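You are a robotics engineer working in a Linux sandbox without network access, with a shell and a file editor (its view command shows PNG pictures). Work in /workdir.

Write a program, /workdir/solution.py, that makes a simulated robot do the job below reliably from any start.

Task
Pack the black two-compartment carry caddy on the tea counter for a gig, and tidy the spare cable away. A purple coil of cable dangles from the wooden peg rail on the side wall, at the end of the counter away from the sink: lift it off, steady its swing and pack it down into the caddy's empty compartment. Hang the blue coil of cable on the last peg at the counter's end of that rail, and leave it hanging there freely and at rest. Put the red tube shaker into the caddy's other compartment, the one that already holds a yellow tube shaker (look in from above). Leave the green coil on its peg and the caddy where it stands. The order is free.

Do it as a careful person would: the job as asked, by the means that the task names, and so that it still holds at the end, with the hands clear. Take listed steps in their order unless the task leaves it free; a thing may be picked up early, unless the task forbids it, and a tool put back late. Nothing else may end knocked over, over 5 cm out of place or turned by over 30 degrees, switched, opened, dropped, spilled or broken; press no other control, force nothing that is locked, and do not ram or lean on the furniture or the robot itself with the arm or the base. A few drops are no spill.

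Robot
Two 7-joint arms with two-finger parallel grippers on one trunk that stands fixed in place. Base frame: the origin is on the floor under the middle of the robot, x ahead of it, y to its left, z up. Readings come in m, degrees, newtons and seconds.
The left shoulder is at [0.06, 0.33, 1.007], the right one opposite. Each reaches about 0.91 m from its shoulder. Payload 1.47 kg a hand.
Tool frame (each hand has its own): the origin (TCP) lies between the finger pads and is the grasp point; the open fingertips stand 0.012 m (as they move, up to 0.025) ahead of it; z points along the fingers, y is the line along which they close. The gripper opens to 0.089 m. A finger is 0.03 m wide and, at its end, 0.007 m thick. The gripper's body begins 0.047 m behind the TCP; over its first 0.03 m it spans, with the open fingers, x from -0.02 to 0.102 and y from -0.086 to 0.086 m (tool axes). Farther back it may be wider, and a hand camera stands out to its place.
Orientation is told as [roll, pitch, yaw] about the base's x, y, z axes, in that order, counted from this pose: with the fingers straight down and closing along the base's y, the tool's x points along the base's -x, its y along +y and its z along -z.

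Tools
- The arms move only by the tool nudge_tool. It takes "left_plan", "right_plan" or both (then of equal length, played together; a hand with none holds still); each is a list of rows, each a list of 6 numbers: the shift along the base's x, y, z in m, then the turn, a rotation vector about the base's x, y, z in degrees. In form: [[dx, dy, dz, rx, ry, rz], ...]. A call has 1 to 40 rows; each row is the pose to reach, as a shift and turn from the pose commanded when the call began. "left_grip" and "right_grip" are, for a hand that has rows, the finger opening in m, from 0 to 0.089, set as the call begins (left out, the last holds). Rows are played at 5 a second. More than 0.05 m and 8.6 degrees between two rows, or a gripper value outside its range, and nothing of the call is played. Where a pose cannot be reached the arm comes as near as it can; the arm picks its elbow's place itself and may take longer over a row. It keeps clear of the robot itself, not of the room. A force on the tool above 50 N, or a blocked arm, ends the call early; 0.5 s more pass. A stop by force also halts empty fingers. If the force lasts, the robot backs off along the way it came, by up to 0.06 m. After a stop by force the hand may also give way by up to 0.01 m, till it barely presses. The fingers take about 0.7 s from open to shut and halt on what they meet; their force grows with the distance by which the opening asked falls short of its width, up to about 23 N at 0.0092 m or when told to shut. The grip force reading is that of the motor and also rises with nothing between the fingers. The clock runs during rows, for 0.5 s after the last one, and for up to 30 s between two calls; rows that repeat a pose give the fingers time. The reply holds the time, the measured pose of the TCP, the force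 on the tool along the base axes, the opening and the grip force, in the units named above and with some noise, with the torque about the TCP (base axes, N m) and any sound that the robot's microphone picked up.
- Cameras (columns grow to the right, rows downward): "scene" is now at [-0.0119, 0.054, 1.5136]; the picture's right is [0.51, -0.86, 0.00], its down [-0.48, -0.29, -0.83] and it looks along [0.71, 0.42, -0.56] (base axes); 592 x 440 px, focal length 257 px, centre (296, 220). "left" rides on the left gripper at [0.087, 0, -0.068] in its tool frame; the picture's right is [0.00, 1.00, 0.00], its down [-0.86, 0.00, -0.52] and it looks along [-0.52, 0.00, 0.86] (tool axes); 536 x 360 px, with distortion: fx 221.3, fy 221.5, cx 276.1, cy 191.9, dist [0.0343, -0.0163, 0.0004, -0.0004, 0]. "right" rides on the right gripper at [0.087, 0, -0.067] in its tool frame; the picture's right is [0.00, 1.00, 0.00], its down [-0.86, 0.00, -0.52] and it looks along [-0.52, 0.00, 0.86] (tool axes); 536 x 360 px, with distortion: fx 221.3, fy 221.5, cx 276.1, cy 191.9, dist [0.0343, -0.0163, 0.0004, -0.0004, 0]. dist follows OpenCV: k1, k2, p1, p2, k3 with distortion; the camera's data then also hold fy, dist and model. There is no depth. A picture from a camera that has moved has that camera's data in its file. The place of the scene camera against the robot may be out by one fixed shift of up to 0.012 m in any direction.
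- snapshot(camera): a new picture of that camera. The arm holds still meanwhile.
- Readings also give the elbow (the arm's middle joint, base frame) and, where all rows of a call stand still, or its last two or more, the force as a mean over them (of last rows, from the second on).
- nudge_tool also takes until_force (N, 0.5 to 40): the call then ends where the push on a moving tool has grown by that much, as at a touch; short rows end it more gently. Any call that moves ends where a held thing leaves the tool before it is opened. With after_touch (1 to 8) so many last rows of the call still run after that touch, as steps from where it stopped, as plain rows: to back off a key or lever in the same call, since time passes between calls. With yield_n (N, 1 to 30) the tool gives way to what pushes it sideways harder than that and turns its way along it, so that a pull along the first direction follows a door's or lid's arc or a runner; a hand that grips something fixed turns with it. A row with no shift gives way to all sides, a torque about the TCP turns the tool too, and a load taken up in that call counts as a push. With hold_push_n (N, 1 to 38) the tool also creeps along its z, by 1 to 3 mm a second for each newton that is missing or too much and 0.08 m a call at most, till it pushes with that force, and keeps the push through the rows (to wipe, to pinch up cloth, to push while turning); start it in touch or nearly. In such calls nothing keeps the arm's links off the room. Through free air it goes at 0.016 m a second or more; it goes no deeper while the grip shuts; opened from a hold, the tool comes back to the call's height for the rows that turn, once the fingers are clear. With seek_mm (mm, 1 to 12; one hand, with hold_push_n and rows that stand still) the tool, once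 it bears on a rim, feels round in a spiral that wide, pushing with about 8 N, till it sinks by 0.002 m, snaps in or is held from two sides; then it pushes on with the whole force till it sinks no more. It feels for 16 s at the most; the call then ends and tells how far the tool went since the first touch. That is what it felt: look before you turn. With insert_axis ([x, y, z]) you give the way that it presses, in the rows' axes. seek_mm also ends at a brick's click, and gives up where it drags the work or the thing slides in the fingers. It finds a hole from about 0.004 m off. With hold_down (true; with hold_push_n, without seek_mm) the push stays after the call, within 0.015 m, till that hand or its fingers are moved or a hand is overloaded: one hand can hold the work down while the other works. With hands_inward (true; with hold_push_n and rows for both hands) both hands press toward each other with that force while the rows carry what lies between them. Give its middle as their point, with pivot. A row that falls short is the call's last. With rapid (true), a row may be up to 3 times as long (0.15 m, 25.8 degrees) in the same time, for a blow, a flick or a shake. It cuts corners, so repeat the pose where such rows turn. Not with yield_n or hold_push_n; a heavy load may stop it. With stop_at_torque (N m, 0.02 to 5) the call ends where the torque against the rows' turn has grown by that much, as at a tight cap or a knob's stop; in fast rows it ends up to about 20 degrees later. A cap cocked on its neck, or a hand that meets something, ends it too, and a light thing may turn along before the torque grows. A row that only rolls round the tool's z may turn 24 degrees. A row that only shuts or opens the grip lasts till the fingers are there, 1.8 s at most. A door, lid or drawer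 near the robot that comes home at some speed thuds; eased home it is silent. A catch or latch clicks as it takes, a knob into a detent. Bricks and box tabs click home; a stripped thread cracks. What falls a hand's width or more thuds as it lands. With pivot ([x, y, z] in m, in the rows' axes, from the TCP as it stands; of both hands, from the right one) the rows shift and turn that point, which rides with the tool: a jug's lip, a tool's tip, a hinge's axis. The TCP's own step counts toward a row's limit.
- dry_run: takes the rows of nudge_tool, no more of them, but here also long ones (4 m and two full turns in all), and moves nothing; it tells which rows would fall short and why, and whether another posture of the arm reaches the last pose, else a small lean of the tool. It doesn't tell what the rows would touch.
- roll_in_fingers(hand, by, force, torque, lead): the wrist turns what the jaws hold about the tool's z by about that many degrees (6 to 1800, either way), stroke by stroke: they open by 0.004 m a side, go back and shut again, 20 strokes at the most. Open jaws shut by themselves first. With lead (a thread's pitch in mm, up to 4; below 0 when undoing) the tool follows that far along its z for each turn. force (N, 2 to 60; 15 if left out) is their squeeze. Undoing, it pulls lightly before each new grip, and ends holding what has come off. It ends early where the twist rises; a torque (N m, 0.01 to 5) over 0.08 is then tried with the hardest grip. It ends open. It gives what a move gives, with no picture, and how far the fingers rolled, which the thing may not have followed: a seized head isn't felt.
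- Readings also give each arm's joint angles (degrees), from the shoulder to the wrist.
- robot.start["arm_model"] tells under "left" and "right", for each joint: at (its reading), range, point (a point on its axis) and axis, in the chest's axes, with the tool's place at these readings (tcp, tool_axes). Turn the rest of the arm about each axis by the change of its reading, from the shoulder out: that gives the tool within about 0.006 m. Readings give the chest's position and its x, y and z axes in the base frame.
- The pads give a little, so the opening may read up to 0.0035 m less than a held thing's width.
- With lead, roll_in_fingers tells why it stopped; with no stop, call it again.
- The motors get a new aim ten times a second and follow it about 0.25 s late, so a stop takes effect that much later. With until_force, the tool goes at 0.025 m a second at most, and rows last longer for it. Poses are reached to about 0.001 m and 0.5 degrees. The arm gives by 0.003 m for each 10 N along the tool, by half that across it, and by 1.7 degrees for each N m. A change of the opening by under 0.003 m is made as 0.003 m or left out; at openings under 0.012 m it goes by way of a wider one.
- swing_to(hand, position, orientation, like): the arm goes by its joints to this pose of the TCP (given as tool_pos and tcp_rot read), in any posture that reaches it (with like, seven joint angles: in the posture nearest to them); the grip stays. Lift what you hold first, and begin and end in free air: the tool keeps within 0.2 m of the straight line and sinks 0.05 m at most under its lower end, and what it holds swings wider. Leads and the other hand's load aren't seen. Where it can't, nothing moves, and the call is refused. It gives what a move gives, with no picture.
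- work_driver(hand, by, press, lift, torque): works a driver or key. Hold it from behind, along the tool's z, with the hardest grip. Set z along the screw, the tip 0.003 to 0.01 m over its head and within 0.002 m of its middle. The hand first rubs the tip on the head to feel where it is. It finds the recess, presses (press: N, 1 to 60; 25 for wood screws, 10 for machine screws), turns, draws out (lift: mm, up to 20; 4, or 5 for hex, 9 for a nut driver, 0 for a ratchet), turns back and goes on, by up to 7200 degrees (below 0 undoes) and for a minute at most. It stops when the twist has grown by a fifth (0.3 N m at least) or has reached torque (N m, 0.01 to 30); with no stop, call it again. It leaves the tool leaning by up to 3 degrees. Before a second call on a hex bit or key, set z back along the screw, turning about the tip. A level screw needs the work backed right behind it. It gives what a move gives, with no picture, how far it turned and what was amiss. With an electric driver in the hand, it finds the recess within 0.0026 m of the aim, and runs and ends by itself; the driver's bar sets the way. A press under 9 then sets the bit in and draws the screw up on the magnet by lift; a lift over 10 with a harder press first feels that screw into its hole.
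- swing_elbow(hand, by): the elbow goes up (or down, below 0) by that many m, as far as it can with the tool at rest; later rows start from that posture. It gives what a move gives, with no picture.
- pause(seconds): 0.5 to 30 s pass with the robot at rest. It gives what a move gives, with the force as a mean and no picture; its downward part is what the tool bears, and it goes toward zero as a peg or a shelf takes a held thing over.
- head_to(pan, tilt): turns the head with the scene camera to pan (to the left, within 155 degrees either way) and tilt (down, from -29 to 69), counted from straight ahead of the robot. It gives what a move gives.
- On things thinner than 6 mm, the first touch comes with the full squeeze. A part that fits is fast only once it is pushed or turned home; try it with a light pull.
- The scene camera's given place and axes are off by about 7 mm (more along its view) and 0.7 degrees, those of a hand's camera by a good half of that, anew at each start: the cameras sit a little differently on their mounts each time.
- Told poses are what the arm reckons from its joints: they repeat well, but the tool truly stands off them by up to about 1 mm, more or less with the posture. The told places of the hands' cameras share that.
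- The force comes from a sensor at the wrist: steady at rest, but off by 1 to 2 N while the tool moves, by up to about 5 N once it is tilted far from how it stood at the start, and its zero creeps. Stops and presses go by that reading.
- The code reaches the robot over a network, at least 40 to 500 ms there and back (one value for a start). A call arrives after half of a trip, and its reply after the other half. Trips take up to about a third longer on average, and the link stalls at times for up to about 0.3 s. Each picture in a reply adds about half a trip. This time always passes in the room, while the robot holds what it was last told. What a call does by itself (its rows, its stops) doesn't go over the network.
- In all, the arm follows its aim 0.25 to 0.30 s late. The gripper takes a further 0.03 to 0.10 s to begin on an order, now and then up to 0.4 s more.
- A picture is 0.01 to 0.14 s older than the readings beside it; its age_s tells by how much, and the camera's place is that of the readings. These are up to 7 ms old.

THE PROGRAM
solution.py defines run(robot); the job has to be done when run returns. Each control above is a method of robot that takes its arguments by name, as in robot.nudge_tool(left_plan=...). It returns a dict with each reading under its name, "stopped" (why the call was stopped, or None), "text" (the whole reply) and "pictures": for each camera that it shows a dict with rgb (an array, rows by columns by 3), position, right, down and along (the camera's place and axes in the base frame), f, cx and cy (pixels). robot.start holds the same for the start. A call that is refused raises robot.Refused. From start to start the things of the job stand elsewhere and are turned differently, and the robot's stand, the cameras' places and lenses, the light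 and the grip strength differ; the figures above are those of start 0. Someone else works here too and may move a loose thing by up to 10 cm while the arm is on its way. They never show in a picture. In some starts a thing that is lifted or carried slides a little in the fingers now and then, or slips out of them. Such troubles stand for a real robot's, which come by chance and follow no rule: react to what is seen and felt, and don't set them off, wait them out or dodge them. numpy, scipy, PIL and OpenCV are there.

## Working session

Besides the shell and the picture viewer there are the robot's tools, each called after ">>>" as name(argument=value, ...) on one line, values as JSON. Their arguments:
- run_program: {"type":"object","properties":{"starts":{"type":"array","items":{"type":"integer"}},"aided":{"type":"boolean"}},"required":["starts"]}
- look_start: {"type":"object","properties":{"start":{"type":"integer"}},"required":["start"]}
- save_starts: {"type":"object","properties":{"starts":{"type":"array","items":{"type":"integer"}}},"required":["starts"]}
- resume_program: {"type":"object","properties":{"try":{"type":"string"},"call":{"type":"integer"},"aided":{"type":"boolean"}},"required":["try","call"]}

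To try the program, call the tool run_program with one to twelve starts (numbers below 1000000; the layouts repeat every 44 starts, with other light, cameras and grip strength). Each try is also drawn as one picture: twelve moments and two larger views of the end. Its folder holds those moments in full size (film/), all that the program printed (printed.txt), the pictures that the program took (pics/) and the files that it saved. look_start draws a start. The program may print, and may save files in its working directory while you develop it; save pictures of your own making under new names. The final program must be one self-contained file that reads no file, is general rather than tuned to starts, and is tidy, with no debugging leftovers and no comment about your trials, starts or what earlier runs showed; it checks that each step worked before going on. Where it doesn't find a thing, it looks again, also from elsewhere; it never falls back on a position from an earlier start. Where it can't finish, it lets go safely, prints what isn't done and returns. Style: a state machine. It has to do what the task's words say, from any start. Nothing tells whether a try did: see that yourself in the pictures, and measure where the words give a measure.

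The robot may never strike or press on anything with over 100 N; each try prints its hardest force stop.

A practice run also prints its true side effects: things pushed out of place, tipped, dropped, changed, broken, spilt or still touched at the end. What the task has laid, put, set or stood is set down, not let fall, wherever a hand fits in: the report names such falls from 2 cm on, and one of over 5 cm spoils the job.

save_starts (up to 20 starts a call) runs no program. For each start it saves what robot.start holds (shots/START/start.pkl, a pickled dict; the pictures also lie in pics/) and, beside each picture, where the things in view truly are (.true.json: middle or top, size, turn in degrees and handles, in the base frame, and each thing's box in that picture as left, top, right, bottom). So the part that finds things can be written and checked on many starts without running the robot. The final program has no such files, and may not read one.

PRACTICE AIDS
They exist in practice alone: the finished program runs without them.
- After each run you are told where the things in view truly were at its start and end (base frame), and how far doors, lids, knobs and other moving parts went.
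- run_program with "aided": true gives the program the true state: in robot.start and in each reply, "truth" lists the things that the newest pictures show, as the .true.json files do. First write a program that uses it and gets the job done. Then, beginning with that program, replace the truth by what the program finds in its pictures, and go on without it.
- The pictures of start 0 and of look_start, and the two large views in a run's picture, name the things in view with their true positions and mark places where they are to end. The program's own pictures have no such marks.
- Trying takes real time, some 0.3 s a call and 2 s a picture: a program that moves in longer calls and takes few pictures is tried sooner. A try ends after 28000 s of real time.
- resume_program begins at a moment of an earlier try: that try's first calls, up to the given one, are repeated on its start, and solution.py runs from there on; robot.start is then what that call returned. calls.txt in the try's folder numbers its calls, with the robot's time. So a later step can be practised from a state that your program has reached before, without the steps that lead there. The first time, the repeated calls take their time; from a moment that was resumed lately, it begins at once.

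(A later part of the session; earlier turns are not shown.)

>>> run_program(starts=[93,100,14,22,4,23,24,25,26,27,29,30], aided=true)

```text
start 93: the program ran to its end; ended at 1129 s after 285 calls; force stops 0; side effects: none; picture: runs/017_start93/film.png
truly, at the start (base frame, m): coiled cable middle [0.42, 0.496, 1.297], turned 0.0 degrees; coiled cable middle [0.62, 0.265, 0.921], turned 180.0 degrees; tube shaker middle [0.859, 0.248, 0.97], turned 147.0 degrees; tube shaker middle [0.57, 0.063, 0.974], turned 176.0 degrees
truly, at the end (base frame, m): coiled cable middle [0.768, 0.003, 1.009], turned 170.0 degrees; coiled cable middle [0.422, 0.471, 1.302], turned -178.0 degrees; right cable peg top [0.42, 0.455, 1.374], turned 0.0 degrees; tube shaker middle [0.606, -0.066, 0.974], turned -168.0 degrees; tube shaker middle [0.572, 0.068, 0.974], turned -177.0 degrees; carry caddy middle [0.662, -0.064, 1.015], turned -88.0 degrees; coffee machine pod lever middle [0.876, 0.13, 1.145], turned to -0.0 degrees (shut 0.0, open 95.0)
truly, parts that move: coffee machine pod lever turns from 0 (shut) to 95 (open) degrees: -0 at the start, -0 to -0 on the way, -0 at the end; kettle switch turns from 0 (shut) to 14 (open) degrees: -0 at the start, -0 to -0 on the way, -0 at the end; top tea counter drawer slides from 0 (shut) to 475 (open) mm: 0 at the start, 0 to 0 on the way, 0 at the end; kettle lid turns from 0 (shut) to 82 (open) degrees: -0 at the start, -0 to -0 on the way, -0 at the end; second tea counter drawer slides from 0 (shut) to 475 (open) mm: 0 at the start, 0 to 0 on the way, 0 at the end
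carry (purple): the left arm has no free way there | carry (purple): the left arm has no free way there | release (purple): stopped in row 3 (left hand): the force on the tool changed by as much as was asked; the com | ..15.. | done

start 100: the program ran to its end; ended at 558 s after 170 calls; force stops 0; side effects: none; picture: runs/017_start100/film.png
truly, at the start (base frame, m): coiled cable middle [0.42, 0.496, 1.297], turned 0.0 degrees; coiled cable middle [0.666, 0.373, 0.921], turned -166.0 degrees; tube shaker middle [0.83, 0.001, 0.97], turned 94.0 degrees
truly, at the end (base frame, m): coiled cable middle [0.593, 0.0, 1.005], turned -111.0 degrees; caddy top [0.575, -0.014, 0.914], turned 90.0 degrees; coiled cable middle [0.416, 0.479, 1.3], turned 6.0 degrees; right cable peg top [0.42, 0.455, 1.374], turned 0.0 degrees; tube shaker middle [0.72, 0.113, 0.974], turned 84.0 degrees; carry caddy middle [0.633, -0.014, 1.015], turned 90.0 degrees; coffee machine pod lever middle [0.835, 0.106, 1.145], turned to -0.0 degrees (shut 0.0, open 95.0); tube shaker middle [0.718, -0.148, 0.974], turned 0.0 degrees
truly, parts that move: coffee machine pod lever turns from 0 (shut) to 95 (open) degrees: -0 at the start, -0 to -0 on the way, -0 at the end; kettle switch turns from 0 (shut) to 14 (open) degrees: -0 at the start, -0 to -0 on the way, -0 at the end; kettle lid turns from 0 (shut) to 82 (open) degrees: -0 at the start, -0 to -0 on the way, -0 at the end; coffee machine brew button slides from 0 (shut) to 2 (open) mm: -0 at the start, -0 to -0 on the way, -0 at the end; top tea counter drawer slides from 0 (shut) to 475 (open) mm: 0 at the start, 0 to 0 on the way, 0 at the end; second tea counter drawer slides from 0 (shut)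 to 475 (open) mm: 0 at the start, 0 to 0 on the way, 0 at the end
done

start 14: the program did not end by itself; ended at 122 s after 31 calls; force stops 0; side effects: hung coil purple is still touched; picture: runs/017_start14/film.png
truly, at the start (base frame, m): coiled cable middle [0.42, 0.496, 1.297], turned 0.0 degrees; coiled cable middle [0.63, 0.365, 0.921], turned 180.0 degrees; tube shaker middle [0.828, 0.285, 0.97], turned -164.0 degrees; coiled cable middle [-0.04, 0.496, 1.297], turned 0.0 degrees
truly, at the end (base frame, m): coiled cable middle [0.422, 0.363, 1.345], turned 2.0 degrees; coiled cable middle [0.63, 0.365, 0.921], turned 180.0 degrees; right cable peg top [0.42, 0.455, 1.374], turned 0.0 degrees; tube shaker middle [0.828, 0.285, 0.97], turned -164.0 degrees; coffee machine pod lever middle [0.835, 0.175, 1.145], turned to -0.0 degrees (shut 0.0, open 95.0)
truly, parts that move: coffee machine pod lever turns from 0 (shut) to 95 (open) degrees: -0 at the start, -0 to -0 on the way, -0 at the end; kettle switch turns from 0 (shut) to 14 (open) degrees: -0 at the start, -0 to -0 on the way, -0 at the end; kettle lid turns from 0 (shut) to 82 (open) degrees: -0 at the start, -0 to -0 on the way, -0 at the end

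start 22: the program ran to its end; ended at 403 s after 128 calls; force stops 0; side effects: none; picture: runs/017_start22/film.png
truly, at the start (base frame, m): coiled cable middle [0.683, 0.019, 1.297], turned -45.0 degrees; coiled cable middle [0.755, -0.211, 0.921], turned 93.0 degrees; right cable peg top [0.654, -0.011, 1.374], turned -45.0 degrees; tube shaker middle [0.943, -0.351, 0.97], turned -137.0 degrees; coiled cable middle [0.358, 0.344, 1.297], turned -45.0 degrees; carry caddy middle [0.523, -0.509, 1.015], turned 45.0 degrees; tube shaker middle [0.487, -0.663, 0.974], turned -45.0 degrees
truly, at the end (base frame, m): coiled cable middle [0.496, -0.482, 1.006], turned 115.0 degrees; coiled cable middle [0.677, 0.007, 1.299], turned 127.0 degrees; right cable peg top [0.654, -0.011, 1.374], turned -45.0 degrees; tube shaker middle [0.6, -0.528, 0.974], turned -166.0 degrees; caddy top [0.564, -0.55, 0.914], turned 45.0 degrees; coffee machine pod lever middle [0.75, -0.567, 1.145], turned to -0.0 degrees (shut 0.0, open 95.0); carry caddy middle [0.523, -0.509, 1.015], turned 45.0 degrees; tube shaker middle [0.487, -0.663, 0.974], turned -45.0 degrees; coffee machine middle [0.816, -0.632, 1.022], turned -135.0 degrees; mug middle [0.679, -0.863, 1.467], turned -40.0 degrees
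truly, parts that move: coffee machine pod lever turns from 0 (shut) to 95 (open) degrees: -0 at the start, -0 to -0 on the way, -0 at the end; top tea counter drawer slides from 0 (shut) to 475 (open) mm: 0 at the start, 0 to 0 on the way, 0 at the end; kettle switch turns from 0 (shut) to 14 (open) degrees: -0 at the start, -0 to -0 on the way, -0 at the end; kettle lid turns from 0 (shut) to 82 (open) degrees: -0 at the start, -0 to -0 on the way, -0 at the end; second tea counter drawer slides from 0 (shut) to 475 (open) mm: 0 at the start, 0 to 0 on the way, 0 at the end
done

start 4: the program ran to its end; ended at 498 s after 157 calls; force stops 0; side effects: none; picture: runs/017_start4/film.png
truly, at the start (base frame, m): coiled cable middle [0.648, 0.054, 1.297], turned -45.0 degrees; caddy top [0.435, -0.421, 0.914], turned 45.0 degrees; coiled cable middle [0.726, -0.186, 0.921], turned 111.0 degrees; right cable peg top [0.619, 0.025, 1.374], turned -45.0 degrees; tube shaker middle [0.942, -0.255, 0.97], turned -25.0 degrees; coiled cable middle [0.323, 0.379, 1.297], turned -45.0 degrees; carry caddy middle [0.477, -0.463, 1.015], turned 45.0 degrees; tube shaker middle [0.441, -0.617, 0.974], turned -45.0 degrees; coffee machine pod lever middle [0.704, -0.521, 1.145], turned to -0.0 degrees (shut 0.0, open 95.0)
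truly, at the end (base frame, m): coiled cable middle [0.449, -0.434, 1.004], turned 115.0 degrees; caddy top [0.435, -0.422, 0.914], turned 45.0 degrees; coiled cable middle [0.634, 0.038, 1.301], turned 129.0 degrees; right cable peg top [0.619, 0.025, 1.374], turned -45.0 degrees; tube shaker middle [0.523, -0.51, 0.974], turned -68.0 degrees; coiled cable middle [0.323, 0.379, 1.297], turned -45.0 degrees; carry caddy middle [0.477, -0.463, 1.015], turned 45.0 degrees; coffee machine pod lever middle [0.704, -0.521, 1.145], turned to -0.0 degrees (shut 0.0, open 95.0); tube shaker middle [0.441, -0.617, 0.974], turned -45.0 degrees
truly, parts that move: coffee machine pod lever turns from 0 (shut) to 95 (open) degrees: -0 at the start, -0 to -0 on the way, -0 at the end; top tea counter drawer slides from 0 (shut) to 475 (open) mm: 0 at the start, 0 to 0 on the way, 0 at the end; kettle switch turns from 0 (shut) to 14 (open) degrees: -0 at the start, -0 to -0 on the way, -0 at the end; kettle lid turns from 0 (shut) to 82 (open) degrees: -0 at the start, -0 to -0 on the way, -0 at the end; second tea counter drawer slides from 0 (shut) to 475 (open) mm: 0 at the start, 0 to 0 on the way, 0 at the end
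lower (red): stopped in row 3 (right hand): the held thing left the tool; the commanded pose is now the measur | carry (red): stopped in row 11 (right hand): the held thing left the tool; the commanded pose is now the measu | take (red): stopped in row 6 (right hand): the held thing left the tool; the commanded pose is now the measure | done

start 23: the program ran to its end; ended at 368 s after 127 calls; force stops 0; side effects: none; picture: runs/017_start23/film.png
truly, at the start (base frame, m): coiled cable middle [0.719, 0.054, 1.297], turned -45.0 degrees; coiled cable middle [0.762, -0.188, 0.921], turned 114.0 degrees; right cable peg top [0.689, 0.025, 1.374], turned -45.0 degrees; tube shaker middle [0.851, -0.373, 0.97], turned 137.0 degrees; coiled cable middle [0.393, 0.379, 1.297], turned -45.0 degrees; carry caddy middle [0.554, -0.47, 1.015], turned 45.0 degrees; tube shaker middle [0.519, -0.624, 0.974], turned -45.0 degrees
truly, at the end (base frame, m): coiled cable middle [0.524, -0.423, 0.997], turned 95.0 degrees; caddy top [0.513, -0.429, 0.914], turned 45.0 degrees; coiled cable middle [0.708, 0.043, 1.302], turned 137.0 degrees; right cable peg top [0.689, 0.025, 1.374], turned -45.0 degrees; tube shaker middle [0.615, -0.504, 0.974], turned -116.0 degrees; caddy top [0.596, -0.511, 0.914], turned 45.0 degrees; coiled cable middle [0.393, 0.379, 1.297], turned -45.0 degrees; carry caddy middle [0.555, -0.47, 1.015], turned 45.0 degrees; tube shaker middle [0.519, -0.624, 0.974], turned -45.0 degrees
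truly, parts that move: coffee machine pod lever turns from 0 (shut) to 95 (open) degrees: -0 at the start, -0 to -0 on the way, -0 at the end; kettle switch turns from 0 (shut) to 14 (open) degrees: -0 at the start, -0 to -0 on the way, -0 at the end; kettle lid turns from 0 (shut) to 82 (open) degrees: -0 at the start, -0 to -0 on the way, -0 at the end; coffee machine brew button slides from 0 (shut) to 2 (open) mm: -0 at the start, -0 to -0 on the way, -0 at the end; top tea counter drawer slides from 0 (shut) to 475 (open) mm: 0 at the start, 0 to 0 on the way, 0 at the end; second tea counter drawer slides from 0 (shut) to 475 (open) mm: 0 at the start, 0 to 0 on the way, 0 at the end
done

start 24: the program ran to its end; ended at 485 s after 151 calls; force stops 0; side effects: none; picture: runs/017_start24/film.png
truly, at the start (base frame, m): coiled cable middle [0.719, 0.054, 1.297], turned -45.0 degrees; coiled cable middle [0.775, -0.206, 0.921], turned -169.0 degrees; right cable peg top [0.689, 0.025, 1.374], turned -45.0 degrees; tube shaker middle [0.893, -0.378, 0.97], turned -121.0 degrees; coiled cable middle [0.393, 0.379, 1.297], turned -45.0 degrees; carry caddy middle [0.551, -0.466, 1.015], turned 45.0 degrees; tube shaker middle [0.516, -0.621, 0.974], turned -45.0 degrees
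truly, at the end (base frame, m): coiled cable middle [0.518, -0.428, 0.999], turned 111.0 degrees; caddy top [0.51, -0.425, 0.914], turned 45.0 degrees; coiled cable middle [0.703, 0.039, 1.303], turned -45.0 degrees; right cable peg top [0.689, 0.025, 1.374], turned -45.0 degrees; tube shaker middle [0.608, -0.493, 0.974], turned -27.0 degrees; caddy top [0.593, -0.508, 0.914], turned 45.0 degrees; coiled cable middle [0.393, 0.379, 1.297], turned -45.0 degrees; carry caddy middle [0.551, -0.466, 1.015], turned 45.0 degrees; coffee machine pod lever middle [0.778, -0.524, 1.145], turned to -0.0 degrees (shut 0.0, open 95.0); tube shaker middle [0.516, -0.621, 0.974], turned -45.0 degrees
truly, parts that move: coffee machine pod lever turns from 0 (shut) to 95 (open) degrees: -0 at the start, -0 to -0 on the way, -0 at the end; kettle switch turns from 0 (shut) to 14 (open) degrees: -0 at the start, -0 to -0 on the way, -0 at the end; kettle lid turns from 0 (shut) to 82 (open) degrees: -0 at the start, -0 to -0 on the way, -0 at the end; coffee machine brew button slides from 0 (shut) to 2 (open) mm: -0 at the start, -0 to -0 on the way, -0 at the end; top tea counter drawer slides from 0 (shut) to 475 (open) mm: 0 at the start, 0 to 0 on the way, 0 at the end; second tea counter drawer slides from 0 (shut) to 475 (open) mm: 0 at the start, 0 to 0 on the way, 0 at the end
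approach (blue): the thing isn't seen twice in the same place | done

start 25: the program ran to its end; ended at 468 s after 155 calls; force stops 0; side effects: none; picture: runs/017_start25/film.png
truly, at the start (base frame, m): coiled cable middle [0.47, 0.496, 1.297], turned 0.0 degrees; coiled cable middle [0.68, 0.292, 0.921], turned 180.0 degrees; tube shaker middle [0.837, 0.397, 0.97], turned 21.0 degrees; coiled cable middle [0.01, 0.496, 1.297], turned 0.0 degrees
truly, at the end (base frame, m): coiled cable middle [0.637, -0.015, 0.999], turned -142.0 degrees; caddy top [0.625, -0.018, 0.914], turned 90.0 degrees; coiled cable middle [0.469, 0.481, 1.301], turned -179.0 degrees; right cable peg top [0.47, 0.455, 1.374], turned 0.0 degrees; tube shaker middle [0.761, 0.116, 0.974], turned 21.0 degrees; carry caddy middle [0.684, -0.018, 1.015], turned 90.0 degrees; coffee machine pod lever middle [0.885, 0.102, 1.145], turned to -0.0 degrees (shut 0.0, open 95.0); tube shaker middle [0.768, -0.152, 0.974], turned 0.0 degrees
truly, parts that move: coffee machine pod lever turns from 0 (shut) to 95 (open) degrees: -0 at the start, -0 to -0 on the way, -0 at the end; kettle switch turns from 0 (shut) to 14 (open) degrees: -0 at the start, -0 to -0 on the way, -0 at the end; kettle lid turns from 0 (shut) to 82 (open) degrees: -0 at the start, -0 to -0 on the way, -0 at the end; coffee machine brew button slides from 0 (shut) to 2 (open) mm: -0 at the start, -0 to -0 on the way, -0 at the end; top tea counter drawer slides from 0 (shut) to 475 (open) mm: 0 at the start, 0 to 0 on the way, 0 at the end; second tea counter drawer slides from 0 (shut) to 475 (open) mm: 0 at the start, 0 to 0 on the way, 0 at the end
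approach (blue): stopped in row 11 (left hand): the arm was blocked (forearm on something outside); the comman | approach (blue): stopped in row 14 (left hand): the arm was blocked (forearm on something outside); the comman | approach (blue): stopped in row 4 (left hand): the arm was blocked (forearm on something outside); the command | done

start 26: the program ran to its end; ended at 445 s after 120 calls; force stops 0; side effects: none; picture: runs/017_start26/film.png
truly, at the start (base frame, m): coiled cable middle [0.42, 0.546, 1.297], turned 0.0 degrees; coiled cable middle [0.63, 0.336, 0.921], turned 180.0 degrees; right cable peg top [0.42, 0.505, 1.374], turned 0.0 degrees; tube shaker middle [0.794, 0.391, 0.97], turned 144.0 degrees
truly, at the end (base frame, m): coiled cable middle [0.585, 0.017, 0.999], turned 39.0 degrees; caddy top [0.575, 0.026, 0.914], turned 90.0 degrees; coiled cable middle [0.419, 0.53, 1.301], turned -179.0 degrees; right cable peg top [0.42, 0.505, 1.374], turned 0.0 degrees; tube shaker middle [0.708, 0.157, 0.974], turned 139.0 degrees; caddy top [0.692, 0.026, 0.914], turned 90.0 degrees; carry caddy middle [0.633, 0.026, 1.015], turned 90.0 degrees; tube shaker middle [0.718, -0.108, 0.974], turned 0.0 degrees
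truly, parts that move: coffee machine pod lever turns from 0 (shut) to 95 (open) degrees: -0 at the start, -0 to -0 on the way, -0 at the end; kettle switch turns from 0 (shut) to 14 (open) degrees: -0 at the start, -0 to -0 on the way, -0 at the end; kettle lid turns from 0 (shut) to 82 (open) degrees: -0 at the start, -0 to -0 on the way, -0 at the end; top tea counter drawer slides from 0 (shut) to 475 (open) mm: 0 at the start, 0 to 0 on the way, 0 at the end; second tea counter drawer slides from 0 (shut) to 475 (open) mm: 0 at the start, 0 to 0 on the way, 0 at the end
carry (red): stopped in row 8 (left hand): the held thing left the tool; the commanded pose is now the measure | done

start 27: the program ran to its end; ended at 491 s after 159 calls; force stops 0; side effects: none; picture: runs/017_start27/film.png
truly, at the start (base frame, m): coiled cable middle [0.42, 0.496, 1.297], turned 0.0 degrees; coiled cable middle [0.612, 0.413, 0.921], turned -102.0 degrees; tube shaker middle [0.806, 0.345, 0.97], turned 65.0 degrees; coiled cable middle [-0.04, 0.496, 1.297], turned 0.0 degrees
truly, at the end (base frame, m): coiled cable middle [0.587, 0.031, 1.001], turned -75.0 degrees; caddy top [0.583, 0.062, 0.914], turned 82.0 degrees; coiled cable middle [0.418, 0.479, 1.3], turned -2.0 degrees; right cable peg top [0.42, 0.455, 1.374], turned 0.0 degrees; tube shaker middle [0.734, 0.165, 0.974], turned 41.0 degrees; caddy top [0.699, 0.045, 0.914], turned 82.0 degrees; carry caddy middle [0.641, 0.054, 1.015], turned 82.0 degrees; tube shaker middle [0.704, -0.091, 0.974], turned -8.0 degrees; coffee machine pod lever middle [0.884, 0.13, 1.145], turned to -0.0 degrees (shut 0.0, open 95.0)
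truly, parts that move: coffee machine pod lever turns from 0 (shut) to 95 (open) degrees: -0 at the start, -0 to -0 on the way, -0 at the end; top tea counter drawer slides from 0 (shut) to 475 (open) mm: 0 at the start, 0 to 0 on the way, 0 at the end; second tea counter drawer slides from 0 (shut) to 475 (open) mm: 0 at the start, 0 to 0 on the way, 0 at the end; kettle lid turns from 0 (shut) to 82 (open) degrees: -0 at the start, -0 to -0 on the way, -0 at the end; kettle switch turns from 0 (shut) to 14 (open) degrees: -0 at the start, -0 to -0 on the way, -0 at the end
take (purple): stopped in row 5 (left hand): the force on the tool changed by as much as was asked; the comman | done

start 29: the program ran to its end; ended at 362 s after 110 calls; force stops 0; side effects: none; picture: runs/017_start29/film.png
truly, at the start (base frame, m): coiled cable middle [0.683, 0.019, 1.297], turned -45.0 degrees; caddy top [0.396, -0.488, 0.914], turned 45.0 degrees; coiled cable middle [0.674, -0.261, 0.921], turned -134.0 degrees; right cable peg top [0.654, -0.011, 1.374], turned -45.0 degrees; tube shaker middle [0.753, -0.443, 0.97], turned -92.0 degrees; carry caddy middle [0.437, -0.529, 1.015], turned 45.0 degrees; coiled cable middle [0.358, 0.344, 1.297], turned -45.0 degrees; coffee machine pod lever middle [0.665, -0.587, 1.145], turned to -0.0 degrees (shut 0.0, open 95.0)
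truly, at the end (base frame, m): coiled cable middle [0.425, -0.485, 1.002], turned -177.0 degrees; caddy top [0.396, -0.488, 0.914], turned 45.0 degrees; coiled cable middle [0.668, 0.004, 1.302], turned 140.0 degrees; right cable peg top [0.654, -0.011, 1.374], turned -45.0 degrees; tube shaker middle [0.501, -0.566, 0.974], turned 64.0 degrees; carry caddy middle [0.438, -0.529, 1.015], turned 45.0 degrees; coffee machine pod lever middle [0.665, -0.587, 1.145], turned to -0.0 degrees (shut 0.0, open 95.0); tube shaker middle [0.402, -0.684, 0.974], turned -45.0 degrees
truly, parts that move: coffee machine pod lever turns from 0 (shut) to 95 (open) degrees: -0 at the start, -0 to -0 on the way, -0 at the end; kettle lid turns from 0 (shut) to 82 (open) degrees: -0 at the start, -0 to -0 on the way, -0 at the end; kettle switch turns from 0 (shut) to 14 (open) degrees: -0 at the start, -0 to -0 on the way, -0 at the end; coffee machine brew button slides from 0 (shut) to 2 (open) mm: -0 at the start, -0 to -0 on the way, -0 at the end; top tea counter drawer slides from 0 (shut) to 475 (open) mm: 0 at the start, 0 to 0 on the way, 0 at the end; second tea counter drawer slides from 0 (shut) to 475 (open) mm: 0 at the start, 0 to 0 on the way, 0 at the end
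done

start 30: the program ran to its end; ended at 421 s after 135 calls; force stops 0; side effects: none; picture: runs/017_start30/film.png
truly, at the start (base frame, m): coiled cable middle [0.37, 0.546, 1.297], turned 0.0 degrees; coiled cable middle [0.577, 0.342, 0.921], turned -2.0 degrees; right cable peg top [0.37, 0.505, 1.374], turned 0.0 degrees; tube shaker middle [0.732, 0.302, 0.97], turned 158.0 degrees
truly, at the end (base frame, m): coiled cable middle [0.539, -0.015, 1.002], turned -114.0 degrees; caddy top [0.525, -0.021, 0.914], turned 90.0 degrees; coiled cable middle [0.37, 0.521, 1.302], turned 1.0 degrees; tube shaker middle [0.665, 0.017, 0.974], turned 141.0 degrees; caddy top [0.642, -0.021, 0.914], turned 90.0 degrees; carry caddy middle [0.584, -0.021, 1.015], turned 90.0 degrees; coffee machine pod lever middle [0.785, 0.099, 1.145], turned to -0.0 degrees (shut 0.0, open 95.0); tube shaker middle [0.668, -0.155, 0.974], turned 0.0 degrees
truly, parts that move: coffee machine pod lever turns from 0 (shut) to 95 (open) degrees: -0 at the start, -0 to -0 on the way, -0 at the end; kettle lid turns from 0 (shut) to 82 (open) degrees: -0 at the start, -0 to -0 on the way, -0 at the end; kettle switch turns from 0 (shut) to 14 (open) degrees: -0 at the start, -0 to -0 on the way, -0 at the end; coffee machine brew button slides from 0 (shut) to 2 (open) mm: -0 at the start, -0 to -0 on the way, -0 at the end; top tea counter drawer slides from 0 (shut) to 475 (open) mm: 0 at the start, 0 to 0 on the way, 0 at the end; second tea counter drawer slides from 0 (shut) to 475 (open) mm: 0 at the start, 0 to 0 on the way, 0 at the end
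done
```

```bash
cd /workdir && ls && ls dev && wc -l dev/p*.py && ls runs | tail -20 && ls runs/017_start14 && cat runs/017_start14/printed.txt | tail -30
```

```text
dev
mont.py
pics
reach.py
runs
shots
solution.py
start0
tab.py
body.py
build.sh
c1.py
c2.py
c3.py
c4.py
c5.py
c6.py
c7.py
c8.py
dbg.py
dl.py
e1.py
e2.py
e3.py
e4.py
e5.py
f1.py
f2.py
f3.py
f4.py
fake.py
lay.py
layouts.pkl
lib.py
logw.py
m1.py
m2.py
m3.py
p1_kin.py
p2_plan.py
p3_world.py
p4_see.py
p5_body.py
p6_scene.py
p7_job.py
r1.py
r10.py
r11.py
r12.py
r13.py
r14.py
r15.py
r16.py
r2.py
r3.py
r4.py
r5.py
r6.py
r7.py
r8.py
r9.py
s1.py
s2.py
sh.py
t1.py
t2.py
t3.py
tr.py
viz.py
xlib.py
   189 dev/p1_kin.py
   351 dev/p2_plan.py
   272 dev/p3_world.py
   394 dev/p4_see.py
   101 dev/p5_body.py
   176 dev/p6_scene.py
   484 dev/p7_job.py
  1967 total
016_start16
016_start18
016_start19
016_start21
016_start22
016_start4
016_start84
016_start93
017_start100
017_start14
017_start22
017_start23
017_start24
017_start25
017_start26
017_start27
017_start29
017_start30
017_start4
017_start93
calls.txt
film
film.png
pics
printed.txt
solution.py
trace.txt
```

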